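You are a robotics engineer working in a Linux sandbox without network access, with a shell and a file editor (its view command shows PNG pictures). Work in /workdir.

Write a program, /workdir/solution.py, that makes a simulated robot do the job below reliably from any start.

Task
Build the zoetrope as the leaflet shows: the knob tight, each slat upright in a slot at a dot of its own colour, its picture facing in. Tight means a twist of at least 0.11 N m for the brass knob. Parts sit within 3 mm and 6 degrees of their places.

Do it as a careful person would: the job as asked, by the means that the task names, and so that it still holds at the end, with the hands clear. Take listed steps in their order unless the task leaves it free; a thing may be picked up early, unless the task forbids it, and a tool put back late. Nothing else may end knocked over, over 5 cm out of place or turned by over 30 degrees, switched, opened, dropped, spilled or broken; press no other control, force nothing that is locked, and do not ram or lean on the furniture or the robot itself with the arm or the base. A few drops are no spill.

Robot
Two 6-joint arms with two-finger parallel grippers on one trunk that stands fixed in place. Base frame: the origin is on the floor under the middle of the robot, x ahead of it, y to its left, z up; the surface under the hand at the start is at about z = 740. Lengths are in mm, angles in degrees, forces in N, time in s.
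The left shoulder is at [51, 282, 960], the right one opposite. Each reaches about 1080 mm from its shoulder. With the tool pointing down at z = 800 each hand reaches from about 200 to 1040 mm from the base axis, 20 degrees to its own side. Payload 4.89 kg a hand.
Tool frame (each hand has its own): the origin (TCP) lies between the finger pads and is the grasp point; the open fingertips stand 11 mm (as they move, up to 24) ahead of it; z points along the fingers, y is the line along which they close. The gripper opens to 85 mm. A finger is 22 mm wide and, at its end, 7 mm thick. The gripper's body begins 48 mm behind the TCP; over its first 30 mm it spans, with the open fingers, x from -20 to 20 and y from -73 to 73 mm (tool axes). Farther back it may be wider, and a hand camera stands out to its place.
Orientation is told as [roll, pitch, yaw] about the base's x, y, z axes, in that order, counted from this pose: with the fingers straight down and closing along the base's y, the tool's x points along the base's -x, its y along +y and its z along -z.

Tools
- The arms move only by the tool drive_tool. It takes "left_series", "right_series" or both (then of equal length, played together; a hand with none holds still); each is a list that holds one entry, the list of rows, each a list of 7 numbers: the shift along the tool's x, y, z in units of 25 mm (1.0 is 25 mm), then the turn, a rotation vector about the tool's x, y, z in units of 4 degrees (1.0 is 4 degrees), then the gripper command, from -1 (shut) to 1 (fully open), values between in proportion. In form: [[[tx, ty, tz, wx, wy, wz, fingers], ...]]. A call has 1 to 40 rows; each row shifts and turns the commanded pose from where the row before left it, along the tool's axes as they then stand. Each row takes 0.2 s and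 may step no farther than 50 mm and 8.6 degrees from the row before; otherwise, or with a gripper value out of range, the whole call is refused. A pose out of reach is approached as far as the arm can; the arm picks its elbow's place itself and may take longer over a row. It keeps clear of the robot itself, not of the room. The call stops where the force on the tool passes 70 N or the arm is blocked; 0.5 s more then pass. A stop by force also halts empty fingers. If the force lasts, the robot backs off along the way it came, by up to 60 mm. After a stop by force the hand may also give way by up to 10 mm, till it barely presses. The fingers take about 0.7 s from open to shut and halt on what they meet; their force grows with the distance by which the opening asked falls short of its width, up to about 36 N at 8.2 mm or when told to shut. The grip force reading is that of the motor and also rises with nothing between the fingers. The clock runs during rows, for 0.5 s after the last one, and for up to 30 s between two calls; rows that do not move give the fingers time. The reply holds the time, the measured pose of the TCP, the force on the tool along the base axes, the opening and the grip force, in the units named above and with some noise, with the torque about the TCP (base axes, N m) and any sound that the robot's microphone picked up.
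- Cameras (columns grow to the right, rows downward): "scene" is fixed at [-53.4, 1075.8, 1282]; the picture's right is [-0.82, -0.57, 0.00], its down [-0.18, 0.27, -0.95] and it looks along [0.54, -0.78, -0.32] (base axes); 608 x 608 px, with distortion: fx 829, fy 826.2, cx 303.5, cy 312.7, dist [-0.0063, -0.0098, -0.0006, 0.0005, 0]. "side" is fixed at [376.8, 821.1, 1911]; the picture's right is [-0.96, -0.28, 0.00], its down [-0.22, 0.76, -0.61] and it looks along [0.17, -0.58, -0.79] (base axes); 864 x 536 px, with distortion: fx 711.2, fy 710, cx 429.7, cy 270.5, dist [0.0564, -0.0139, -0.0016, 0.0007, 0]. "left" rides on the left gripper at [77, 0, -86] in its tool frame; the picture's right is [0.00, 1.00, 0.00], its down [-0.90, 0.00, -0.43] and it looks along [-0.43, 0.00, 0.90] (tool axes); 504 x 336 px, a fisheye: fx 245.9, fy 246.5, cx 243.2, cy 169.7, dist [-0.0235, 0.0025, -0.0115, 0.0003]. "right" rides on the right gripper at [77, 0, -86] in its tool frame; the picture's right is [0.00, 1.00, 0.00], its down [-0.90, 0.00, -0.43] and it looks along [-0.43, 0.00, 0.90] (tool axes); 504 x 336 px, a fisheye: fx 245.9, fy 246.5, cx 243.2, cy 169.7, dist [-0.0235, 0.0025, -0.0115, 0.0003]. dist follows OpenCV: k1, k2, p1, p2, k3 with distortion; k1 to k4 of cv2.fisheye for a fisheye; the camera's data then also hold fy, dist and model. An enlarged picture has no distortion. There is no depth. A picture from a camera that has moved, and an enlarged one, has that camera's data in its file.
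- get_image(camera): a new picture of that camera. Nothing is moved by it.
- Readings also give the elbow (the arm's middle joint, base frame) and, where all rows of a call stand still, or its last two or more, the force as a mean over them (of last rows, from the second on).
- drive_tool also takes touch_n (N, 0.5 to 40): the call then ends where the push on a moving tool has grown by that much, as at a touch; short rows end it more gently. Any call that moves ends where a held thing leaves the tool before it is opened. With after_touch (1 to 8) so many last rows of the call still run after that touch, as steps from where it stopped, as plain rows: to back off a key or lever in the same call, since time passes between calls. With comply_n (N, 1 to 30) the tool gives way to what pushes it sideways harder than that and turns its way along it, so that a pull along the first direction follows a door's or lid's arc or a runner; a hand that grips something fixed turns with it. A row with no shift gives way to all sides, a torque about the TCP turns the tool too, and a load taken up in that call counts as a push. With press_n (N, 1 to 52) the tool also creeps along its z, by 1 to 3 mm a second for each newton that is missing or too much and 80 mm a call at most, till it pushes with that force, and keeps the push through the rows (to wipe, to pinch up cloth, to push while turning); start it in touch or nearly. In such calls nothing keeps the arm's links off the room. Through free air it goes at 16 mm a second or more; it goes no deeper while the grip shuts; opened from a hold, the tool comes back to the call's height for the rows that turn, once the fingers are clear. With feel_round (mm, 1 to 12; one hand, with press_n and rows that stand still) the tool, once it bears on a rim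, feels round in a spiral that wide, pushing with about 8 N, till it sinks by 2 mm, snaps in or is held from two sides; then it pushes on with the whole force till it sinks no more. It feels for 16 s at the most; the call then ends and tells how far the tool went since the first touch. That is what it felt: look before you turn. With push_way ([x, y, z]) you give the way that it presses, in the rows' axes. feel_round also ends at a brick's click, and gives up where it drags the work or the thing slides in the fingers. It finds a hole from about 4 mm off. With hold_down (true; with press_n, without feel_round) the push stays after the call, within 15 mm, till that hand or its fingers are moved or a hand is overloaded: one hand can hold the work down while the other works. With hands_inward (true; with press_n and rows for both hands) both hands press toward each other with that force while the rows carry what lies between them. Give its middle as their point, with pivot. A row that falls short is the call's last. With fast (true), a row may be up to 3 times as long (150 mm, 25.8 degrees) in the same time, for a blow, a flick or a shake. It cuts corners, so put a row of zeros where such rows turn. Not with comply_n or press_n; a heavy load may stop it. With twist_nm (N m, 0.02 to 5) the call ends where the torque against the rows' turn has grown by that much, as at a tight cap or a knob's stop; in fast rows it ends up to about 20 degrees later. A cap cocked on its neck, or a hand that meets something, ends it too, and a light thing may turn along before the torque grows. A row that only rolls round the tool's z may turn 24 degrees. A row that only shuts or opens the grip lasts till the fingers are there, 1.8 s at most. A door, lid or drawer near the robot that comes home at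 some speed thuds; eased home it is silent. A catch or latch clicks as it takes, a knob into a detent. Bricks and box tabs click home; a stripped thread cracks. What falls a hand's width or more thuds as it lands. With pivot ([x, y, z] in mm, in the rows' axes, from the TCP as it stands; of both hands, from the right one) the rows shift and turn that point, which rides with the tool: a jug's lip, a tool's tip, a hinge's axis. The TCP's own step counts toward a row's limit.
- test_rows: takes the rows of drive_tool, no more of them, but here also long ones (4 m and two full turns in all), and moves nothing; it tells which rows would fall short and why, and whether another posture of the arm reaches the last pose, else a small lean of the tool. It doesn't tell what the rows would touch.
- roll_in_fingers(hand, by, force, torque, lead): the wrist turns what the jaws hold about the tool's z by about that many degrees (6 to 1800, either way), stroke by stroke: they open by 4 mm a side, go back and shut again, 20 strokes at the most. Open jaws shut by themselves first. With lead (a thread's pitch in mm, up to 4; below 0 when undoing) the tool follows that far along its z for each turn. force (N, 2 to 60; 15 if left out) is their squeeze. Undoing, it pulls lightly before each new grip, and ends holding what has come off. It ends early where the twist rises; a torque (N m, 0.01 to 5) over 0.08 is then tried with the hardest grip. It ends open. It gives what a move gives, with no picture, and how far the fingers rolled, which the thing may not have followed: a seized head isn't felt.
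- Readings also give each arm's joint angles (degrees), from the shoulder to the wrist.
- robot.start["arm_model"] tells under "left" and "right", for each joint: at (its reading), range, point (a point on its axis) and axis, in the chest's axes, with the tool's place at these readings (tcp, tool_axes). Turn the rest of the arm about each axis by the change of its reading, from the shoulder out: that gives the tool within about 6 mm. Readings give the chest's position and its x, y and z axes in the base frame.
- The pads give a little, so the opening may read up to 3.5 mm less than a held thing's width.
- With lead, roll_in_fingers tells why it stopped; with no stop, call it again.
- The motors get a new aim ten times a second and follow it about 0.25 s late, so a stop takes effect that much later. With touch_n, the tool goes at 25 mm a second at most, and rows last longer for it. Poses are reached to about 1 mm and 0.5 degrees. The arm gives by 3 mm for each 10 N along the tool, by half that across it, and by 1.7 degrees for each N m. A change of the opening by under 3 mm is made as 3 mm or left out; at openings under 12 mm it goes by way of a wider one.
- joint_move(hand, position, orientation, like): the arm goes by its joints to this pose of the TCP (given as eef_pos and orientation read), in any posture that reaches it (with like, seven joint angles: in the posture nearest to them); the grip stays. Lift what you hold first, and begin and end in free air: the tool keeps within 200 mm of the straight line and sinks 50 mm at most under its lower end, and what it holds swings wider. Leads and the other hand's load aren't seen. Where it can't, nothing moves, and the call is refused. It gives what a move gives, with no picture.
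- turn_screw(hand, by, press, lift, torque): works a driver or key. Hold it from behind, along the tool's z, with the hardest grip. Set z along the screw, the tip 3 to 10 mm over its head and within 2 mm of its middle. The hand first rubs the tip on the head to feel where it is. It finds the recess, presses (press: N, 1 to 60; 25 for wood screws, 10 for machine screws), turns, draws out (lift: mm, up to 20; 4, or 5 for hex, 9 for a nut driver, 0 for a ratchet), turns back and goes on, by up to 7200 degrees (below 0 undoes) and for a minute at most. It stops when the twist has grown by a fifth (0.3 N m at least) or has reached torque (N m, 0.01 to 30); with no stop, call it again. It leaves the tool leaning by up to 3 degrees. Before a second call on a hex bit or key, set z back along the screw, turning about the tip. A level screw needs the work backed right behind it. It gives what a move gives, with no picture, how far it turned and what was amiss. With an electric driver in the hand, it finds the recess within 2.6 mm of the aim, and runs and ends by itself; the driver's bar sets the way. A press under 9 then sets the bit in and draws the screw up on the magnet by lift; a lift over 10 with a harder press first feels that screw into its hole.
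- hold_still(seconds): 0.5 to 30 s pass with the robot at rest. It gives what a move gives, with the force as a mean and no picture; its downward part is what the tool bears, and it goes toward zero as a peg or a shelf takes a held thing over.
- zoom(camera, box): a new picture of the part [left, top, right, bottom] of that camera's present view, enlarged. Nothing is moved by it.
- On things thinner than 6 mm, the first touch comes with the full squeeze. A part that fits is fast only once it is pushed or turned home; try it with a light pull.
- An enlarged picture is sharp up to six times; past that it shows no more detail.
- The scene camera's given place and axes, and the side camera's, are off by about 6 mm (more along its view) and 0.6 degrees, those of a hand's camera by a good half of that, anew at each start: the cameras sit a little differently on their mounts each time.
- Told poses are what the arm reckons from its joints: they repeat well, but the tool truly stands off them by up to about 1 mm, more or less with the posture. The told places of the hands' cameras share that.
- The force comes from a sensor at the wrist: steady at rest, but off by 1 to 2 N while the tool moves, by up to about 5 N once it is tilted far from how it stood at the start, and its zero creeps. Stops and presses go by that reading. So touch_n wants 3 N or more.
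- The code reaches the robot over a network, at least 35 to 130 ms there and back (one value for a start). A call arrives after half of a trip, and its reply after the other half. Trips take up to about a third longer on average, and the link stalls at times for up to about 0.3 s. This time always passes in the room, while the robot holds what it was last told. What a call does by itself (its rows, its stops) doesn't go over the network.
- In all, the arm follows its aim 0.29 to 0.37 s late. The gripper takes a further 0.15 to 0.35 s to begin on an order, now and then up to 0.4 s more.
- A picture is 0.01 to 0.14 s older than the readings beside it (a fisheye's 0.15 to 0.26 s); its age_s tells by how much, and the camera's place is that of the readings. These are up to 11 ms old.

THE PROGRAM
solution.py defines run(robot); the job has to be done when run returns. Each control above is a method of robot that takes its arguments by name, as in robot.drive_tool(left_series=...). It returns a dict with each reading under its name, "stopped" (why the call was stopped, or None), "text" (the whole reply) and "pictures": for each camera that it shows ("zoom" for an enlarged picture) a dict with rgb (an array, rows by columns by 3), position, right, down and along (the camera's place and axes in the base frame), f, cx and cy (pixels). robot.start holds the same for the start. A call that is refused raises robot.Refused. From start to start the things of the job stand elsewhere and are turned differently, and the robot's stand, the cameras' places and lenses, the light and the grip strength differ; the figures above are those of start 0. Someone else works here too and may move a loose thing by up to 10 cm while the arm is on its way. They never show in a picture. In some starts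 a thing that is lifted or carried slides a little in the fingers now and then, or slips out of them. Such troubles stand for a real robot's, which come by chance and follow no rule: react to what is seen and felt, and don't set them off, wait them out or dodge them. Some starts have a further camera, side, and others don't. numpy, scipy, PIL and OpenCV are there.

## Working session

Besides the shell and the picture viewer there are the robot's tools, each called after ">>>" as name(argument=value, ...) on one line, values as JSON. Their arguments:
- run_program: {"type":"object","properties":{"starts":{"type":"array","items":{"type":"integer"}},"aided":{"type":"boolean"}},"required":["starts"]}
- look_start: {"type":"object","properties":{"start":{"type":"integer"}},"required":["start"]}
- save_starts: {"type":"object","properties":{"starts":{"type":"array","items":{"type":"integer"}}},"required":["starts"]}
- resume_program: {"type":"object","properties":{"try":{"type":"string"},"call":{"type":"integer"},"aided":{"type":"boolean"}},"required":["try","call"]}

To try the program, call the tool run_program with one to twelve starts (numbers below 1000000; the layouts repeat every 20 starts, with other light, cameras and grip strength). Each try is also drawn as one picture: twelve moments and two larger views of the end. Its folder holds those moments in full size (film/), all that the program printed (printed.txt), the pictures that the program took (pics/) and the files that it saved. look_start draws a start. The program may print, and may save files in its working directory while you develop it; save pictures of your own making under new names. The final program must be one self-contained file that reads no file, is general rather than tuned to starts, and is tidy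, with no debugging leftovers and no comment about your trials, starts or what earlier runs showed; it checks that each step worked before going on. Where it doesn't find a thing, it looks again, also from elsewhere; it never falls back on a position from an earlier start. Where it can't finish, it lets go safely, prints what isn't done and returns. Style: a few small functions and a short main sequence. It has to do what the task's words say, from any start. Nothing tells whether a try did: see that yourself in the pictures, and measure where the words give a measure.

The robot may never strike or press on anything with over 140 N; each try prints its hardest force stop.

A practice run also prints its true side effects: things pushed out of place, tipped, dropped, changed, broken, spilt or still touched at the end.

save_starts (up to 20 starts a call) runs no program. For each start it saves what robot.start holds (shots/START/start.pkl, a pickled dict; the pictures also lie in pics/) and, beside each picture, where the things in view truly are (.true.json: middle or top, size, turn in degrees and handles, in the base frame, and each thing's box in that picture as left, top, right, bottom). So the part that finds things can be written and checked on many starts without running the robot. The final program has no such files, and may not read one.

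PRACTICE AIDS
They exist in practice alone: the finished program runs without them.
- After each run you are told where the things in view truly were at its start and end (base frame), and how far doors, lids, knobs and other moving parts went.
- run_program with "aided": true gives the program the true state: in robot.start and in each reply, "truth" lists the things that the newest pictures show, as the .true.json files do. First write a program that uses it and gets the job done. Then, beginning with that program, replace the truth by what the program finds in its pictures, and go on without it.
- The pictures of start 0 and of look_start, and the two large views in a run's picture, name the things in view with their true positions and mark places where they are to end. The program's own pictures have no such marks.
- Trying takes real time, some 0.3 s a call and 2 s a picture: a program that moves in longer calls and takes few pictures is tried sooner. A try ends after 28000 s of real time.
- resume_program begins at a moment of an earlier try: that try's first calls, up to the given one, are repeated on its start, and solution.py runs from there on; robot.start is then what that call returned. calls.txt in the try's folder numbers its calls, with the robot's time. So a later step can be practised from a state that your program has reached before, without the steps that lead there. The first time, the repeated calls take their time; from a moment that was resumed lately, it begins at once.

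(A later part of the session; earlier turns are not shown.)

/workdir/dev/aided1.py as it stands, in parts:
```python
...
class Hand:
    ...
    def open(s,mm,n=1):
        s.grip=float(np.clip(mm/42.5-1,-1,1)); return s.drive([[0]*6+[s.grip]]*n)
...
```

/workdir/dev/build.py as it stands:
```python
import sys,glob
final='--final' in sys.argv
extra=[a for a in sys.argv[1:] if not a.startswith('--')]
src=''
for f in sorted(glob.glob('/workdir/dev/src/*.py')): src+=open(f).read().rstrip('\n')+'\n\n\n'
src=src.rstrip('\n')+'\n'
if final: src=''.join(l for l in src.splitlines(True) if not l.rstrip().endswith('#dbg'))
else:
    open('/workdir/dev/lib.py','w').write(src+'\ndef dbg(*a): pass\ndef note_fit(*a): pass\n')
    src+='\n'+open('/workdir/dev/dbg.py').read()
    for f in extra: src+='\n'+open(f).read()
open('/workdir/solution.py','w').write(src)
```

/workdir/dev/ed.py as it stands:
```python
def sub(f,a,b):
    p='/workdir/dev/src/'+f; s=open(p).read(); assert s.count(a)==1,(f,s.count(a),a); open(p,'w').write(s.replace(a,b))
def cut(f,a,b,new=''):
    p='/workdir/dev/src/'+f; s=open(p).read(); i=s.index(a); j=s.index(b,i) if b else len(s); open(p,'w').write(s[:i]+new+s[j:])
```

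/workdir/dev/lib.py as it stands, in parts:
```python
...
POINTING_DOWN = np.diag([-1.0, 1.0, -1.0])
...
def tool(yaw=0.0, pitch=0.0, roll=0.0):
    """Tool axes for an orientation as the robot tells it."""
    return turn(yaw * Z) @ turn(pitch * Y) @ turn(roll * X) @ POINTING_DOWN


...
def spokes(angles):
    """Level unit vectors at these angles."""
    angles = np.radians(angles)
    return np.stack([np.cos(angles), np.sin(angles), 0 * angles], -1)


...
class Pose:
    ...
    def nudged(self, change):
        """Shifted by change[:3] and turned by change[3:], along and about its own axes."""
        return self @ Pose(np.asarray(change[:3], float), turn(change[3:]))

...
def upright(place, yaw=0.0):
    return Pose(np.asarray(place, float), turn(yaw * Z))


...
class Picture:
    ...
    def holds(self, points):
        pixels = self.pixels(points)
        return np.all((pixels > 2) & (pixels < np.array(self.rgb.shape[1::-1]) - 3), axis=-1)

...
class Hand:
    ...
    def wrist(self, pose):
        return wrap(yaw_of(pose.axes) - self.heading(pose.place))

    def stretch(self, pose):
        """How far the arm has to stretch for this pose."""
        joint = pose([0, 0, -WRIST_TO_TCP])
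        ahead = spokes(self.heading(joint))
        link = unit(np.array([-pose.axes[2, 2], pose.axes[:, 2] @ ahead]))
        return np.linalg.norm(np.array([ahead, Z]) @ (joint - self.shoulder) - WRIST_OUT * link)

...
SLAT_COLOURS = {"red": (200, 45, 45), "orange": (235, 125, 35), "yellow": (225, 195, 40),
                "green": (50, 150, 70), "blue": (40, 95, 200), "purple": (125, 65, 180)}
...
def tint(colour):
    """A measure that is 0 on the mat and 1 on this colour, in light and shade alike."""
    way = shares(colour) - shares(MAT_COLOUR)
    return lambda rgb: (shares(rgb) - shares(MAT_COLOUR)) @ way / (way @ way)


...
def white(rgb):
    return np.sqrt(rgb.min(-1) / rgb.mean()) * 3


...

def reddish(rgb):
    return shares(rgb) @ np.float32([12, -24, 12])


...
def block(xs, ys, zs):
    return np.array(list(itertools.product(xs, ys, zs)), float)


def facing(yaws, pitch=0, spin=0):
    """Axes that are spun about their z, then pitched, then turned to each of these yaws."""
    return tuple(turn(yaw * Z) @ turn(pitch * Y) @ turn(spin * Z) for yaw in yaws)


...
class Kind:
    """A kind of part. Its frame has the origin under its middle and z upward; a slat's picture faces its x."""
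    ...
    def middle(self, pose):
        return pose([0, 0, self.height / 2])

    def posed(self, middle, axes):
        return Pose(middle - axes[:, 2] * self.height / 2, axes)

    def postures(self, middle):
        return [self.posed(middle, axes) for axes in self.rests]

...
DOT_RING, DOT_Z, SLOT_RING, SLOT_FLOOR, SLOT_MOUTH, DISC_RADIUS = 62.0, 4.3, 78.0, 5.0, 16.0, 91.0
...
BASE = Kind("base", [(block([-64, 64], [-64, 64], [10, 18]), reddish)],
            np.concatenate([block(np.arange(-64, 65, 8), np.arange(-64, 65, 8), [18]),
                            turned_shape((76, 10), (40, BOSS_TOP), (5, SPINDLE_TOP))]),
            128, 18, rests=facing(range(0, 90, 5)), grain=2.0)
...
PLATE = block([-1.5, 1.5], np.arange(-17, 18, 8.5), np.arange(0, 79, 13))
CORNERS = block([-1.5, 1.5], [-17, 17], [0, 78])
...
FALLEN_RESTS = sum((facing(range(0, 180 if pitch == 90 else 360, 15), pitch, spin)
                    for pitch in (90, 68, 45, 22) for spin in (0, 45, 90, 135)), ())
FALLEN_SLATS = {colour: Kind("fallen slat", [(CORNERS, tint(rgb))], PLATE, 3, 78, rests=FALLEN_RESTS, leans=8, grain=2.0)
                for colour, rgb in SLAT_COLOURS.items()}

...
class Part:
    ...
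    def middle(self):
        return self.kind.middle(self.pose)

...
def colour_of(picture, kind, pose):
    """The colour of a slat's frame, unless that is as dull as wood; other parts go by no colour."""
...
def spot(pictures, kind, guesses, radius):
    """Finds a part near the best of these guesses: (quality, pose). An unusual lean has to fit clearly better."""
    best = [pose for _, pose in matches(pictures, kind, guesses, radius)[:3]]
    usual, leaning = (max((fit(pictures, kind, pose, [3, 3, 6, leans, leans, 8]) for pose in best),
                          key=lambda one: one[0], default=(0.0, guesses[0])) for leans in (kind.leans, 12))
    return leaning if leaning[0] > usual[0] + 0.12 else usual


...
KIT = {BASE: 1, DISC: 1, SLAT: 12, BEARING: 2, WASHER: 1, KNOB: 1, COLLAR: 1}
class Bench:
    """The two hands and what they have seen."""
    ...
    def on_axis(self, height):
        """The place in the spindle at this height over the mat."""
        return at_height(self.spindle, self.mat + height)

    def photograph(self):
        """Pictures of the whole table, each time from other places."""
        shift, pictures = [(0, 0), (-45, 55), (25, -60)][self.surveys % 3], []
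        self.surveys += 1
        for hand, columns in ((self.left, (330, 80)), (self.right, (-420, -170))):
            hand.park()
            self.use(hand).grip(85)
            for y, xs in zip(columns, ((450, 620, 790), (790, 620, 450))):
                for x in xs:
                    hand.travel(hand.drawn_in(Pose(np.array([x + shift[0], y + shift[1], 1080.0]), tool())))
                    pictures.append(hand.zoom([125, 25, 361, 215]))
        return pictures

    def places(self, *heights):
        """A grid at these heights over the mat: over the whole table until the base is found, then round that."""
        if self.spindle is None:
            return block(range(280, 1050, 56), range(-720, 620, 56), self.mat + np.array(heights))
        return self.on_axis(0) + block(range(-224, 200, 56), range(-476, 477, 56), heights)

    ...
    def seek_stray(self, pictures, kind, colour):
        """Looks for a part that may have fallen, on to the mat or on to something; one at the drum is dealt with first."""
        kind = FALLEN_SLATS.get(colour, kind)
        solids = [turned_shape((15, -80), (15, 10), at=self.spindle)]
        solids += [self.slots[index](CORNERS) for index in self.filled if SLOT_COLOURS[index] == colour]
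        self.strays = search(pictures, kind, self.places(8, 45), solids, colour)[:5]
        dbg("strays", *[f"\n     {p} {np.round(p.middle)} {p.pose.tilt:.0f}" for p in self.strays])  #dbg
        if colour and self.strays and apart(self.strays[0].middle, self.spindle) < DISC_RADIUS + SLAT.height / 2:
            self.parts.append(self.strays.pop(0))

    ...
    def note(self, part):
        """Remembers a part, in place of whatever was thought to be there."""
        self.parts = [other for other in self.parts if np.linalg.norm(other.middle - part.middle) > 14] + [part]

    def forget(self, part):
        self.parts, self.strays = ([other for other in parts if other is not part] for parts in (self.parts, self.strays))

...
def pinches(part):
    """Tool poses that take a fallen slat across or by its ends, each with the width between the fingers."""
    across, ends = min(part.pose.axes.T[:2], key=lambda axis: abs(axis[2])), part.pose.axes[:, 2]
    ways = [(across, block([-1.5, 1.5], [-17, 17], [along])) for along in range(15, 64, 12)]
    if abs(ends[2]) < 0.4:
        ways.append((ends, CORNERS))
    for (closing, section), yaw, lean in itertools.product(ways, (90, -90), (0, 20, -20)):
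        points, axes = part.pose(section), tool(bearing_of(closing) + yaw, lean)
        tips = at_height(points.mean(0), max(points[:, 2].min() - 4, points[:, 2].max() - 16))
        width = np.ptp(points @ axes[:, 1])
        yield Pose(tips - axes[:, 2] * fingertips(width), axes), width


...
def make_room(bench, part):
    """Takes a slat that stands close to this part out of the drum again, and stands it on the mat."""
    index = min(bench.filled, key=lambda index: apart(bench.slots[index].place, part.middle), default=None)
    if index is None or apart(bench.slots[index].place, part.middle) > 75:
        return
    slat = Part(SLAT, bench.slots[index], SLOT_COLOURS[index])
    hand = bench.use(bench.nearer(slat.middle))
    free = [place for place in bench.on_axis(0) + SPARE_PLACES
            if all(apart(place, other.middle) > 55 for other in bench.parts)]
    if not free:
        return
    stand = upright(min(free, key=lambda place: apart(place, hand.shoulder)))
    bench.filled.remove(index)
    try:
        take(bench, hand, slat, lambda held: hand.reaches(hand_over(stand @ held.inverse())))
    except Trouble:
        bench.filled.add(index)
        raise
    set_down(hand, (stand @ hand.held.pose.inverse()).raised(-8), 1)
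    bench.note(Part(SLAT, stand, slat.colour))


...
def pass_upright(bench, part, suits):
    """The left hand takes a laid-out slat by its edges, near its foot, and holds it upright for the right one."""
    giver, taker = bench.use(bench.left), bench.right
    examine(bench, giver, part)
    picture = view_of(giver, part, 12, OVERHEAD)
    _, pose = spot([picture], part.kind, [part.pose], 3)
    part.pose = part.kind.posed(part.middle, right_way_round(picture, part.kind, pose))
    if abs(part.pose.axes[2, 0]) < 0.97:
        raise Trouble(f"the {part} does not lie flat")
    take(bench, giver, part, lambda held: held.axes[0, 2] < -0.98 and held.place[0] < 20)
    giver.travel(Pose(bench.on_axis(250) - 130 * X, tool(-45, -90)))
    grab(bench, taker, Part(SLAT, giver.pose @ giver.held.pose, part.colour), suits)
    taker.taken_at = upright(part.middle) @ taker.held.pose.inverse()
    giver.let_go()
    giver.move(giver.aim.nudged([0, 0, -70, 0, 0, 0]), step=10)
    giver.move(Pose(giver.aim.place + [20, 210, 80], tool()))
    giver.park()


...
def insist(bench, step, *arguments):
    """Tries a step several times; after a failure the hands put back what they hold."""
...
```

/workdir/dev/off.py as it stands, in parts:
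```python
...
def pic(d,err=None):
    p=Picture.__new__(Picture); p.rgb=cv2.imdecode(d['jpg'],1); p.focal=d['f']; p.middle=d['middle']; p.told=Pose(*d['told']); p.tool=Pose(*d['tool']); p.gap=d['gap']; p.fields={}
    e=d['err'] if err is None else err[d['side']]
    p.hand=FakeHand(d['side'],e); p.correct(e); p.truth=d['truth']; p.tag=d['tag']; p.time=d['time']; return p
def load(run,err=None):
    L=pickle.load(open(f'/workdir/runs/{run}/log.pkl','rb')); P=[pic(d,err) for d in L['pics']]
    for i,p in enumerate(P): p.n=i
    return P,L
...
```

View /tmp/m.png

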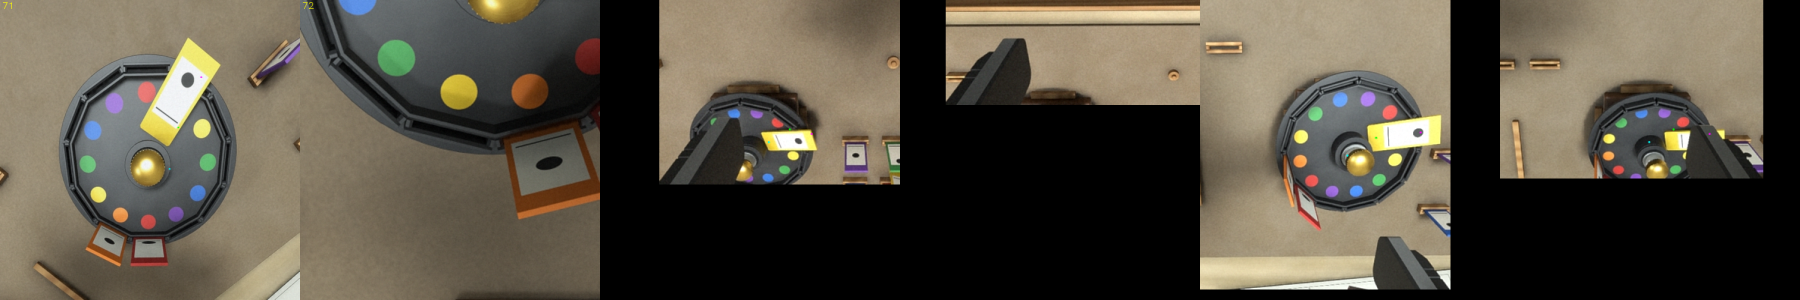

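```bash
cd /workdir/dev && cat > _e.py <<'E'
from ed import *
C,P,G,B,H,U=['%s.py'%n for n in ('10_core','20_parts','30_edges','40_bench','50_handle','60_build')]
sub(P,'''def reddish(rgb):''','''def tint_or_white(colour):
    measure = tint(colour)
    return lambda rgb: np.maximum(measure(rgb), 0.7 * (white(rgb) - 3))


def reddish(rgb):''')
sub(P,'''FALLEN_SLATS = {colour: Kind("fallen slat", [(CORNERS, tint(rgb))], PLATE, 3, 78, rests=FALLEN_RESTS, leans=8, grain=2.0)
                for colour, rgb in SLAT_COLOURS.items()}''','''FALLEN_SLATS = {colour: Kind("fallen slat", [(CORNERS, tint_or_white(rgb))], PLATE, 3, 78, rests=FALLEN_RESTS, leans=8,
                             grain=2.0) for colour, rgb in SLAT_COLOURS.items()}''')
sub(B,'self.places(8, 45)','self.places(10, 58)')
E
python _e.py; cd ..; python dev/build.py; cd dev; cat > _a.py <<'E'
from off import *
import glob,sys,time,dataclasses
for r in sys.argv[1:]:
    L=pickle.load(open('/workdir/runs/'+r+'/log.pkl','rb')); seen={}
    for i,d in enumerate(L['pics']):
        if 'photograph' in d['tag'] or not d['truth']: continue
        for t in d['truth']:
            if 'slat' in t['name'] and t['tilt']>15:
                c=np.array(t['centre']); key=(t['name'],*np.round(c/5)); col=t['name'].split()[0]
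                if seen.get(key,0)>=4: continue
                p=pic(d)
                if not p.holds(c+block([-42,42],[-42,42],[0])).all(): continue
                seen[key]=seen.get(key,0)+1
                out=[]
                for K in (dataclasses.replace(FALLEN_SLATS[col],patches=[(CORNERS,tint(SLAT_COLOURS[col]))]),FALLEN_SLATS[col]):
                    q,pose=spot([p],K,K.postures(c+[9,-12,4]),45)
                    out.append('q %.2f err %4.1f tilt %3.0f %-6s'%(q,np.linalg.norm((K.middle(pose)-c)[:2]),min(pose.tilt,180-pose.tilt),colour_of(p,K,pose)))
                print(r[4:],i,d['tag'].split('<')[3][:7],col,c,min(t['tilt'],180-t['tilt']),'|',' | '.join(out),flush=True)
    del L
E
(python _a.py 022_start25 022_start62 > /tmp/o1.txt &  python _a.py 022_start56 022_start49 > /tmp/o2.txt; wait); cat /tmp/o1.txt /tmp/o2.txt | cut -c1-150 | awk '{k=$1 $4 $5 $6; if (n[k]++<3) print}' | head -70
```

```text
start25 71 insert_ yellow [769.  49. 814.] 76 | q 0.74 err 20.8 tilt  22 yellow | q 0.94 err  1.3 tilt  69 yellow
start25 75 insert_ yellow [769.  49. 814.] 76 | q 0.85 err  2.3 tilt  62 yellow | q 0.89 err  2.2 tilt  62 yellow
start25 79 insert_ yellow [769.  49. 814.] 76 | q 0.87 err  2.6 tilt  62 yellow | q 0.84 err  2.3 tilt  62 yellow
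start25 184 insert_ yellow [773.  49. 812.] 77 | q 0.79 err  2.5 tilt  62 yellow | q 0.83 err  2.7 tilt  61 yellow
start25 188 insert_ yellow [774.  50. 812.] 77 | q 0.81 err 30.1 tilt  19 yellow | q 0.82 err  3.1 tilt  61 yellow
start25 192 insert_ yellow [776.  50. 812.] 77 | q 0.80 err 30.1 tilt  19 yellow | q 0.82 err  2.9 tilt  61 yellow
start25 196 insert_ yellow [776.  49. 812.] 77 | q 0.81 err 29.2 tilt  19 yellow | q 0.82 err  1.9 tilt  61 yellow
start25 257 insert_ yellow [730.  -7. 813.] 77 | q 0.80 err  7.4 tilt  52 dull   | q 0.87 err  8.6 tilt  49 yellow
start25 261 insert_ yellow [731.  -7. 812.] 77 | q 0.77 err 29.0 tilt  14 yellow | q 0.86 err  7.9 tilt  49 yellow
start25 262 insert_ yellow [731.  -7. 812.] 77 | q 0.78 err 29.0 tilt  14 yellow | q 0.85 err  7.9 tilt  49 yellow
start25 263 insert_ yellow [737. -36. 813.] 77 | q 0.77 err 29.0 tilt  14 yellow | q 0.89 err  8.0 tilt  47 yellow
start25 279 confirm blue [870. 304. 757.] 81 | q 0.96 err  1.3 tilt  81 blue   | q 0.96 err  1.3 tilt  81 blue  
start25 280 measure blue [870. 304. 757.] 81 | q 0.97 err  0.9 tilt  82 blue   | q 0.97 err  0.9 tilt  82 blue  
start25 281 measure blue [870. 304. 757.] 81 | q 0.97 err  1.1 tilt  80 blue   | q 0.97 err  1.1 tilt  80 blue  
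start25 282 insert_ yellow [737. -36. 813.] 77 | q 0.53 err 24.6 tilt  22 dull   | q 0.91 err  8.4 tilt  47 yellow
start25 283 insert_ yellow [731.  -6. 812.] 77 | q 0.76 err 28.9 tilt  14 yellow | q 0.86 err  7.8 tilt  49 yellow
start25 284 confirm blue [651.  60. 750.] 90 | q 0.97 err  1.2 tilt  89 blue   | q 0.97 err  1.2 tilt  89 blue  
start25 285 measure blue [651.  60. 750.] 90 | q 0.97 err  1.1 tilt  90 blue   | q 0.97 err  1.0 tilt  90 blue  
start25 286 measure blue [651.  60. 750.] 90 | q 0.97 err  1.2 tilt  89 blue   | q 0.97 err  1.2 tilt  89 blue  
start25 312 insert_ yellow [731.  -6. 812.] 78 | q 0.76 err 29.3 tilt  14 yellow | q 0.86 err  8.1 tilt  49 yellow
start25 313 insert_ yellow [737. -36. 812.] 77 | q 0.71 err 29.4 tilt  17 yellow | q 0.90 err  8.6 tilt  47 yellow
start25 314 confirm blue [645.  57. 750.] 90 | q 0.97 err  0.5 tilt  89 blue   | q 0.97 err  0.5 tilt  89 blue  
start25 315 measure blue [645.  57. 750.] 90 | q 0.97 err  0.5 tilt  90 blue   | q 0.97 err  0.5 tilt  90 blue  
start25 316 measure blue [645.  57. 750.] 90 | q 0.97 err  1.0 tilt  90 blue   | q 0.97 err  1.0 tilt  90 blue  
start25 320 insert_ yellow [756. -59. 813.] 77 | q 0.75 err 30.5 tilt  16 yellow | q 0.90 err  2.2 tilt  66 yellow
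start25 324 insert_ yellow [756. -59. 813.] 76 | q 0.72 err 29.9 tilt  16 yellow | q 0.91 err  1.7 tilt  67 yellow
start25 325 insert_ yellow [756. -59. 813.] 76 | q 0.94 err  2.6 tilt  69 yellow | q 0.94 err  2.4 tilt  69 yellow
start25 326 insert_ yellow [784. -69. 813.] 77 | q 0.94 err  2.6 tilt  68 yellow | q 0.92 err  2.4 tilt  69 yellow
start25 330 insert_ yellow [784. -69. 813.] 77 | q 0.93 err  2.6 tilt  68 yellow | q 0.91 err  2.6 tilt  68 yellow
start25 346 insert_ yellow [784. -69. 813.] 77 | q 0.95 err  2.5 tilt  68 yellow | q 0.92 err  2.1 tilt  70 yellow
start25 383 insert_ yellow [744. -48. 813.] 77 | q 0.94 err  2.8 tilt  69 yellow | q 0.93 err  2.6 tilt  70 yellow
start25 387 insert_ yellow [744. -48. 812.] 77 | q 0.95 err  2.9 tilt  69 yellow | q 0.94 err  2.6 tilt  70 yellow
start25 400 insert_ yellow [744. -48. 812.] 77 | q 0.95 err  2.8 tilt  69 yellow | q 0.94 err  2.5 tilt  70 yellow
start25 458 confirm yellow [850. 234. 758.] 80 | q 0.93 err  2.6 tilt  79 yellow | q 0.93 err  2.6 tilt  79 yellow
start25 459 measure yellow [850. 234. 758.] 80 | q 0.97 err  0.3 tilt  80 yellow | q 0.97 err  0.3 tilt  80 yellow
start25 460 measure yellow [850. 234. 758.] 80 | q 0.94 err  1.4 tilt  79 yellow | q 0.94 err  1.4 tilt  79 yellow
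start25 462 confirm yellow [648.  57. 750.] 90 | q 0.97 err  1.1 tilt  90 yellow | q 0.97 err  1.1 tilt  90 yellow
start25 463 measure yellow [648.  57. 750.] 90 | q 0.97 err  0.6 tilt  89 yellow | q 0.97 err  0.7 tilt  89 yellow
start25 464 measure yellow [648.  57. 750.] 90 | q 0.97 err  1.4 tilt  89 yellow | q 0.97 err  1.4 tilt  90 yellow
start25 509 insert_ yellow [839. -47. 812.] 77 | q 0.59 err 61.6 tilt  28 yellow | q 0.80 err  9.0 tilt  25 dull  
start25 528 insert_ yellow [839. -47. 812.] 77 | q 0.92 err  2.1 tilt  63 yellow | q 0.91 err  2.0 tilt  63 yellow
start25 529 insert_ yellow [769. -66. 812.] 77 | q 0.80 err  5.4 tilt  59 yellow | q 0.94 err  9.6 tilt  48 yellow
start25 535 insert_ yellow [769. -66. 812.] 77 | q 0.79 err  5.3 tilt  59 yellow | q 0.93 err  9.6 tilt  48 yellow
start62 139 confirm purple [743. 116. 759.] 83 | q 0.97 err  1.1 tilt  85 purple | q 0.97 err  1.1 tilt  85 purple
start62 140 measure purple [743. 116. 759.] 83 | q 0.97 err  0.3 tilt  84 purple | q 0.97 err  0.3 tilt  84 purple
start62 141 measure purple [743. 116. 759.] 83 | q 0.97 err  0.6 tilt  85 purple | q 0.97 err  0.6 tilt  85 purple
start62 144 measure purple [728. 107. 750.] 90 | q 0.98 err  0.7 tilt  89 purple | q 0.71 err 10.5 tilt  64 dull  
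start62 147 measure purple [728. 107. 750.] 90 | q 0.97 err  0.4 tilt  90 purple | q 0.97 err  0.4 tilt  90 purple
start62 164 confirm purple [728. 107. 750.] 90 | q 0.97 err  0.5 tilt  90 purple | q 0.97 err  0.5 tilt  90 purple
start62 188 confirm purple [654. 150. 750.] 90 | q 0.94 err  0.8 tilt  89 purple | q 0.94 err  0.8 tilt  89 purple
start62 189 measure purple [654. 150. 750.] 90 | q 0.94 err  0.6 tilt  90 purple | q 0.94 err  0.6 tilt  90 purple
start62 190 measure purple [654. 150. 750.] 90 | q 0.98 err  1.0 tilt  89 purple | q 0.98 err  0.9 tilt  89 purple
start56 103 insert_ orange [ 758. -173.  813.] 76 | q 0.80 err  4.7 tilt  59 orange | q 0.81 err  4.7 tilt  59 orange
start56 119 insert_ orange [ 758. -173.  813.] 76 | q 0.91 err  2.3 tilt  65 orange | q 0.90 err  2.3 tilt  65 orange
start56 120 insert_ orange [ 679. -127.  813.] 76 | q 0.91 err  1.6 tilt  70 orange | q 0.90 err  1.5 tilt  70 orange
start56 121 confirm blue [826. 212. 766.] 90 | q 1.00 err  0.6 tilt  90 blue   | q 1.00 err  0.7 tilt  90 blue  
start56 122 confirm blue [826. 212. 766.] 90 | q 0.98 err  0.2 tilt  90 blue   | q 0.98 err  0.2 tilt  90 blue  
start56 125 insert_ orange [ 682. -128.  812.] 77 | q 0.90 err  0.3 tilt  74 orange | q 0.92 err  1.0 tilt  70 orange
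start56 141 insert_ orange [ 682. -128.  812.] 77 | q 0.89 err  0.5 tilt  74 orange | q 0.92 err  0.6 tilt  74 orange
start56 145 insert_ orange [ 682. -128.  812.] 77 | q 0.89 err  1.5 tilt  69 orange | q 0.92 err  0.6 tilt  73 orange
start56 165 confirm yellow [713. 164. 750.] 90 | q 0.98 err  2.9 tilt  87 yellow | q 0.98 err  2.9 tilt  87 yellow
start56 166 measure yellow [713. 164. 750.] 90 | q 0.97 err  1.3 tilt  89 yellow | q 0.97 err  1.3 tilt  89 yellow
start56 167 measure yellow [713. 164. 750.] 90 | q 0.97 err  0.9 tilt  90 yellow | q 0.97 err  0.9 tilt  90 yellow
start56 169 confirm yellow [597. -43. 750.] 90 | q 0.97 err  1.2 tilt  89 yellow | q 0.97 err  1.2 tilt  89 yellow
start56 170 measure yellow [597. -43. 750.] 90 | q 0.97 err  1.6 tilt  89 yellow | q 0.97 err  1.6 tilt  88 yellow
start56 171 measure yellow [597. -43. 750.] 90 | q 0.97 err  1.2 tilt  89 yellow | q 0.97 err  1.2 tilt  89 yellow
start56 173 insert_ orange [ 678. -126.  812.] 76 | q 0.91 err  1.4 tilt  70 orange | q 0.92 err  1.3 tilt  70 orange
start56 202 confirm blue [ 634. -173.  750.] 90 | q 0.97 err  0.4 tilt  90 blue   | q 0.97 err  0.4 tilt  90 blue  
start56 203 measure blue [ 634. -173.  750.] 90 | q 0.97 err  0.3 tilt  90 blue   | q 0.97 err  0.3 tilt  90 blue  
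start56 204 measure blue [ 634. -173.  750.] 90 | q 0.97 err  0.8 tilt  89 blue   | q 0.97 err  0.8 tilt  89 blue  
```

```bash
cd /workdir/dev && cat > _e.py <<'E'
from ed import *
C,P,G,B,H,U=['%s.py'%n for n in ('10_core','20_parts','30_edges','40_bench','50_handle','60_build')]
sub(H,'range(15, 64, 12)','range(6, 73, 11)')
E
python _e.py; cd ..; python dev/build.py; cd dev; cat > mock.py <<'E'
# kinematic stand-in for the robot: checks row limits and runs the handling logic with perfect sight
import pickle,sys; sys.path.insert(0,'/workdir/dev')
import numpy as np, lib
from lib import *
for n in ('note_reply','note_call','note_held','note_placed','note_truth'): setattr(lib,n,lambda *a:None)
class Robot:
    class Refused(Exception): pass
    def __init__(s):
        s.start=pickle.load(open('/workdir/shots/0/start.pkl','rb')); s.p={}; s.gap={'left':85,'right':85}; s.width=3; s.worst=[1e9,0,0]
        for h in s.gap:
            r,p,y=s.start[h+'_orientation']; s.p[h]=Pose(np.array(s.start[h+'_eef_pos']),tool(y,p,r))
    def drive_tool(s,**k):
        h='left' if 'left_series' in k else 'right'; hand=getattr(s.bench,h); s.p[h]=hand.aim if not hasattr(s,'mid') else s.p[h]
        for i,r in enumerate(k[h+'_series'][0]):
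            r=np.array(r)
            if np.linalg.norm(r[:3])*25>50 or np.linalg.norm(r[3:6])*4>8.6: raise s.Refused('row %d'%i)
            s.p[h]=s.p[h].nudged([*(r[:3]*25),*(r[3:6]*4)]); g=(r[6]+1)*42.5; s.gap[h]=g if g>1 else s.width
            s.worst=[min(s.worst[0],hand.stretch(s.p[h])),max(s.worst[1],hand.stretch(s.p[h])),max(s.worst[2],abs(hand.wrist(s.p[h])))]
        if len(k[h+'_series'][0])==40: s.mid=1
        elif hasattr(s,'mid'): del s.mid
        y,p,r=Rotation.from_matrix(s.p[h].axes@POINTING_DOWN).as_euler('ZYX',degrees=True)
        return {h+'_eef_pos':s.p[h].place,h+'_orientation':[r,p,y],h+'_finger_gap':s.gap[h],h+'_force':[0,0,0],h+'_wrist_torque':[0,0,0],'stopped':None}
def scene(sp,filled,yaw=10):
    R=Robot(); b=R.bench=Bench(R); b.spindle=np.array([*sp,853.]); b.loose={k:0 for k in KIT}
    b.fixtures=[upright([*sp,749])(BASE.body)]; d=upright([*sp,797],yaw)
    b.slots=[d@upright(SLOT_RING*spokes(30.*i)+SLOT_FLOOR*Z,30.*i+180) for i in range(12)]; b.filled=set(filled)
    return R,b
_bg=lib.best_grasp
def bg(bench,hand,part,suits):
    g=_bg(bench,hand,part,suits); hand.robot.width=g[2]; return g
lib.best_grasp=bg
lib.examine=lambda bench,hand,part:(bench.forget(part),bench.note(part))
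lib.look_at_disc=lambda bench,hand:None
lib.view_of=lambda *a:None
lib.spot=lambda pics,kind,g,r:(1,g[0])
lib.right_way_round=lambda pic,kind,pose:pose.axes*[[1,1,1],[1,-1,-1],[-1,1,-1],[-1,-1,1]][np.random.randint(4)]
if __name__=='__main__':
    import warnings; warnings.simplefilter('ignore')
    log=[]; lib.dbg=lambda *a: log.append(' '.join(map(str,a))[:60]) if a[0] in('TROUBLE','take') else None
    for sp in ((590,-110),(590,40),(790,-110),(790,40)):
      for name,filled,mid,axes in (('across ring',range(11),58*spokes(340)+[0,0,64],facing([340],77)[0]),('across ring 6',[0,1,2,3,4,6,7,8,9,10],58*spokes(160)+[0,0,64],facing([160],77)[0]),('inside',range(11),48*spokes(100)+[0,0,54],facing([10],90)[0]),('mat',range(11),[60,190,1.5],facing([33],90)[0]),('edge',range(11),[0,-190,17],facing([33],90,90)[0]),('standing',range(11),[-115,-10,39],facing([5])[0])):
        R,b=scene(sp,filled); K=FALLEN_SLATS['purple']; b.parts=[Part(K,K.posed(b.on_axis(0)+mid,axes),'purple')]; del log[:]
        try: insist(b,insert_slat,11); res='ok'
        except Trouble as t: res='FAIL '+str(t)
        print(sp,name,res,'filled',len(b.filled),'stretch %.0f-%.0f wrist %.0f'%tuple(R.worst),[l.split('merit')[-1][:10] if 'merit' in l else 'T' for l in log])
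E
python mock.py
```

```text
(590, -110) across ring ok filled 12 stretch 289-691 wrist 80 [' -3.6 of 2', ' 1.6 of 2', ' 7.4 of 2']
(590, -110) across ring 6 ok filled 11 stretch 289-610 wrist 80 [' -3.8 of 2', ' 1.6 of 2', ' 7.4 of 2']
(590, -110) inside FAIL the right hand has no way to take the purple fallen slat filled 6 stretch 372-674 wrist 107 [' 7.1 of 1', 'T', ' 7.1 of 2', 'T', ' 6.7 of 2', 'T', ' 6.2 of 2', 'T', ' 6.6 of 2', 'T', 'T', 'T', 'T', 'T', 'T']
(590, -110) mat ok filled 12 stretch 289-623 wrist 124 [' 3.9 of 45', ' 1.6 of 2', ' 7.4 of 2']
(590, -110) edge ok filled 12 stretch 289-610 wrist 124 [' 5.8 of 47', ' 1.2 of 2', ' 7.4 of 2']
(590, -110) standing ok filled 10 stretch 289-610 wrist 124 [' 6.0 of 2', 'T', ' 6.6 of 2', 'T', ' 5.1 of 12', ' 1.2 of 2', ' 7.4 of 2']
(590, 40) across ring ok filled 12 stretch 154-774 wrist 135 [' -3.1 of 1', ' 1.4 of 2', ' 7.7 of 1']
(590, 40) across ring 6 ok filled 11 stretch 154-681 wrist 94 [' -3.1 of 1', ' 1.4 of 2', ' 7.7 of 1']
(590, 40) inside FAIL the left hand has no way to take the purple fallen slat filled 6 stretch 376-725 wrist 129 [' 6.9 of 2', 'T', ' 6.4 of 2', 'T', ' 7.3 of 1', 'T', ' 6.8 of 2', 'T', ' 5.9 of 2', 'T', 'T', 'T', 'T', 'T', 'T']
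(590, 40) mat ok filled 12 stretch 154-681 wrist 91 [' 4.2 of 45', ' 1.4 of 2', ' 7.7 of 1']
(590, 40) edge ok filled 12 stretch 154-681 wrist 135 [' 6.0 of 47', ' 1.4 of 2', ' 7.7 of 1']
(590, 40) standing ok filled 10 stretch 154-681 wrist 98 [' 6.5 of 2', 'T', ' 5.9 of 2', 'T', ' 5.4 of 12', ' 1.4 of 2', ' 7.7 of 1']
(790, -110) across ring ok filled 10 stretch 424-801 wrist 95 [' 5.9 of 2', 'T', ' 6.9 of 2', 'T', ' -1.0 of 4', ' 1.4 of 2', ' 7.3 of 2']
(790, -110) across ring 6 ok filled 11 stretch 417-784 wrist 89 [' -3.7 of 2', ' 1.5 of 2', ' 7.3 of 2']
(790, -110) inside FAIL the right hand has no way to take the purple fallen slat filled 6 stretch 429-811 wrist 102 [' 7.2 of 1', 'T', ' 7.0 of 2', 'T', ' 6.7 of 2', 'T', ' 6.3 of 2', 'T', ' 6.5 of 2', 'T', 'T', 'T', 'T', 'T', 'T']
(790, -110) mat ok filled 12 stretch 424-792 wrist 120 [' 4.0 of 29', ' 1.5 of 2', ' 7.3 of 2']
(790, -110) edge ok filled 12 stretch 424-784 wrist 95 [' 5.8 of 47', ' 1.4 of 2', ' 7.3 of 2']
(790, -110) standing ok filled 10 stretch 424-784 wrist 120 [' 5.9 of 2', 'T', ' 6.5 of 2', 'T', ' 5.0 of 12', ' 1.5 of 2', ' 7.3 of 2']
(790, 40) across ring ok filled 8 stretch 340-810 wrist 161 [' 6.3 of 2', 'T', ' 7.0 of 2', 'T', ' 6.8 of 2', 'T', ' 7.2 of 1', 'T', ' 2.0 of 5', ' 1.6 of 2', ' 5.2 of 1']
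(790, 40) across ring 6 ok filled 11 stretch 340-795 wrist 101 [' -3.1 of 1', ' 1.3 of 2', ' 7.5 of 1']
(790, 40) inside FAIL the left hand has no way to take the purple slat filled 7 stretch 429-811 wrist 120 [' 7.0 of 2', 'T', ' 6.5 of 2', 'T', ' 7.3 of 1', 'T', ' 6.8 of 2', 'T', 'T', 'T', 'T', 'T', 'T', 'T']
(790, 40) mat ok filled 12 stretch 340-795 wrist 101 [' 4.2 of 41', ' 1.3 of 2', ' 7.5 of 1']
(790, 40) edge ok filled 12 stretch 340-795 wrist 161 [' 6.0 of 43', ' 1.3 of 2', ' 5.2 of 1']
(790, 40) standing ok filled 10 stretch 340-795 wrist 101 [' 6.4 of 2', 'T', ' 5.9 of 2', 'T', ' 5.3 of 12', ' 1.3 of 2', ' 7.5 of 1']
```

```bash
cd /workdir/dev && cat > _a.py <<'E'
from mock import *
import warnings,json,glob; warnings.simplefilter('ignore')
R,b=scene((590,40),range(11)); m=R.start['arm_model']['left']; print(m['range'],m['at']); print(np.round(m['point']))
K=FALLEN_SLATS['purple']; b.parts=[Part(K,K.posed(b.on_axis(0)+[60,190,1.5],facing([33],90)[0]),'purple')]
d=R.drive_tool
def dt(**k):
    R.worst=[1e9,0,0]; r=d(**k); h='left' if 'left_series' in k else 'right'
    if R.worst[0]<300: print(h,R.p[h].place.round(),np.round(r[h+'_orientation']),np.round(R.worst))
    return r
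R.drive_tool=dt; insist(b,insert_slat,11)
S=[]
for n in range(20):
    T=json.load(open(glob.glob('/workdir/shots/%d/**/*side*.true.json'%n,recursive=True)[0] if glob.glob('/workdir/shots/%d/**/*side*.true.json'%n,recursive=True) else glob.glob('/workdir/shots/%d/**/*scene*.true.json'%n,recursive=True)[0]))
    T=T if isinstance(T,list) else T.get('things',T)
    c=[t['centre'] for t in T if 'washer' in t['name']]
    if c: S.append((n,c[0][0]+115,c[0][1]-332))
print(S)
E
python _a.py
```

```text
[[-170.0, 170.0], [-95.0, 112.0], [0.0, 0.0], [2.0, 164.0], [-66.0, 273.0], [-170.0, 170.0], [-175.0, 175.0]] [3.61, 15.3, 0.0, 92.6, 107.89, 90.04, 3.54]
[[ 60. 420.   0.]
 [ 51. 282.   0.]
 [ 51. 282.   0.]
 [172. 406. 410.]
 [544. 382. 290.]
 [536. 256. 290.]
 [636. 250. 190.]]
left [460.  40. 999.] [  0. -90. -45.] [247. 442.  94.]
left [460.  40. 999.] [  0. -90. -45.] [286. 286.  16.]
left [460.  40. 999.] [  0. -90. -45.] [286. 286.  16.]
left [411.  89. 999.] [  0. -90. -45.] [208. 275.  18.]
left [ 431.  299. 1079.] [0. 0. 0.] [154. 448.  17.]
[(0, 640.0, 40.0), (1, 690.0, -10.0), (2, 740.0, -60.0), (3, 640.0, -110.0), (4, 590.0, -110.0), (5, 790.0, -10.0), (6, 690.0, -10.0), (7, 740.0, -10.0), (8, 640.0, -10.0), (9, 590.0, -60.0), (10, 740.0, -60.0), (11, 690.0, -10.0), (12, 790.0, 40.0), (13, 590.0, -60.0), (14, 640.0, -60.0), (15, 640.0, 40.0), (16, 740.0, -110.0), (17, 690.0, 40.0), (18, 690.0, -10.0), (19, 740.0, 40.0)]
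```

```bash
cd /workdir/dev && cat > _e.py <<'E'
from ed import *
C,P,G,B,H,U=['%s.py'%n for n in ('10_core','20_parts','30_edges','40_bench','50_handle','60_build')]
sub(H,'[20, 210, 80]','[150, 170, 80]')
sub(H,'part.middle) > 75:','part.middle) > 86:')
E
python _e.py; cd ..; python dev/build.py; cd dev; sed -i "s/48\*spokes(100)/41*spokes(100)/; s/((590,-110),(590,40),(790,-110),(790,40))/((590,-60),(640,40),(740,-110),(790,40))/" mock.py; python mock.py | cut -c1-190
```

```text
(590, -60) across ring ok filled 12 stretch 267-707 wrist 84 [' -3.7 of 2', ' 1.6 of 2', ' 7.5 of 2']
(590, -60) across ring 6 ok filled 11 stretch 267-631 wrist 101 [' -3.9 of 2', ' 1.3 of 2', ' 7.5 of 2']
(590, -60) inside ok filled 7 stretch 267-658 wrist 128 [' 6.8 of 2', 'T', ' 7.2 of 1', 'T', ' 7.3 of 1', 'T', ' 6.1 of 2', 'T', ' 6.7 of 2', 'T', ' -5.7 of 2', ' 1.6 of 2', ' 7.5 of 2']
(590, -60) mat ok filled 12 stretch 267-631 wrist 101 [' 4.0 of 45', ' 1.3 of 2', ' 7.5 of 2']
(590, -60) edge ok filled 12 stretch 267-631 wrist 128 [' 5.9 of 47', ' 1.3 of 2', ' 7.5 of 2']
(590, -60) standing ok filled 10 stretch 267-631 wrist 101 [' 6.1 of 2', 'T', ' 6.7 of 2', 'T', ' 5.2 of 12', ' 1.6 of 2', ' 7.5 of 2']
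(640, 40) across ring ok filled 12 stretch 226-809 wrist 134 [' -3.1 of 1', ' 1.4 of 2', ' 7.6 of 1']
(640, 40) across ring 6 ok filled 11 stretch 226-720 wrist 134 [' -3.1 of 1', ' 1.5 of 2', ' 7.6 of 1']
(640, 40) inside ok filled 7 stretch 226-755 wrist 126 [' 6.9 of 2', 'T', ' 6.4 of 2', 'T', ' 7.3 of 1', 'T', ' 6.8 of 2', 'T', ' 5.9 of 2', 'T', ' -5.5 of 2', ' 1.4 of 2', ' 7.6 of 1']
(640, 40) mat ok filled 12 stretch 226-720 wrist 96 [' 4.2 of 45', ' 1.4 of 2', ' 7.6 of 1']
(640, 40) edge ok filled 12 stretch 226-720 wrist 96 [' 6.0 of 47', ' 1.4 of 2', ' 7.6 of 1']
(640, 40) standing ok filled 10 stretch 226-720 wrist 98 [' 6.5 of 2', 'T', ' 5.9 of 2', 'T', ' 5.4 of 12', ' 1.4 of 2', ' 7.6 of 1']
(740, -110) across ring ok filled 12 stretch 414-810 wrist 87 [' -3.6 of 2', ' 1.5 of 2', ' 7.4 of 2']
(740, -110) across ring 6 ok filled 11 stretch 408-740 wrist 97 [' -3.7 of 2', ' 1.4 of 2', ' 7.4 of 2']
(740, -110) inside ok filled 7 stretch 414-774 wrist 121 [' 7.2 of 1', 'T', ' 7.0 of 2', 'T', ' 6.7 of 2', 'T', ' 6.3 of 2', 'T', ' 6.5 of 2', 'T', ' -5.9 of 2', ' 1.4 of 2', ' 7.4 of 2']
(740, -110) mat ok filled 12 stretch 414-749 wrist 121 [' 4.0 of 45', ' 1.5 of 2', ' 7.4 of 2']
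(740, -110) edge ok filled 12 stretch 414-740 wrist 121 [' 5.8 of 47', ' 1.4 of 2', ' 7.4 of 2']
(740, -110) standing ok filled 10 stretch 414-740 wrist 103 [' 6.0 of 2', 'T', ' 6.5 of 2', 'T', ' 5.0 of 12', ' 1.5 of 2', ' 7.4 of 2']
(790, 40) across ring ok filled 8 stretch 370-810 wrist 161 [' 6.3 of 2', 'T', ' 7.0 of 2', 'T', ' 6.8 of 2', 'T', ' 7.2 of 1', 'T', ' 2.0 of 5', ' 1.6 of 2', ' 5.2 of 1']
(790, 40) across ring 6 ok filled 11 stretch 370-795 wrist 85 [' -3.1 of 1', ' 1.6 of 2', ' 7.5 of 1']
(790, 40) inside FAIL the left hand has no way to take the purple slat filled 7 stretch 429-811 wrist 120 [' 7.0 of 2', 'T', ' 6.5 of 2', 'T', ' 7.3 of 1', 'T', ' 6.8 of 2', 'T', 'T', 'T', '
(790, 40) mat ok filled 12 stretch 370-795 wrist 161 [' 4.2 of 41', ' 1.6 of 2', ' 5.2 of 1']
(790, 40) edge ok filled 12 stretch 370-795 wrist 83 [' 6.0 of 43', ' 1.6 of 2', ' 7.5 of 1']
(790, 40) standing ok filled 10 stretch 370-795 wrist 161 [' 6.4 of 2', 'T', ' 5.9 of 2', 'T', ' 5.3 of 12', ' 1.6 of 2', ' 5.2 of 1']
```

```bash
cd /workdir/dev && cat > _e.py <<'E'
from ed import *
C,P,G,B,H,U=['%s.py'%n for n in ('10_core','20_parts','30_edges','40_bench','50_handle','60_build')]
cut(H,'    across, ends = min(','    for (closing','''    *across, ends = part.pose.axes.T
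    ways = [(axis, block([-1.5, 1.5], [-17, 17], [along]))
            for axis in across if abs(axis[2]) < 0.72 for along in range(6, 73, 11)]
    if abs(ends[2]) < 0.4:
        ways.append((ends, CORNERS))
''')
E
python _e.py; cd ..; python dev/build.py; python dev/mock.py | grep -E 'standing|FAIL' | cut -c1-150; python dev/build.py dev/t_inject.py
```

```text
(590, -60) standing ok filled 12 stretch 267-631 wrist 128 [' 4.5 of 21', ' 1.6 of 2', ' 7.5 of 2']
(640, 40) standing ok filled 12 stretch 226-720 wrist 134 [' 4.3 of 21', ' 1.5 of 2', ' 7.6 of 1']
(740, -110) standing ok filled 12 stretch 411-740 wrist 121 [' 4.6 of 11', ' 1.4 of 2', ' 7.4 of 2']
(790, 40) inside FAIL the left hand has no way to take the purple slat filled 7 stretch 429-811 wrist 120 [' 7.0 of 2', 'T', ' 6.5 of 2', 'T', ' 7.3 o
(790, 40) standing ok filled 12 stretch 370-795 wrist 83 [' 4.4 of 21', ' 1.6 of 2', ' 7.5 of 1']
```

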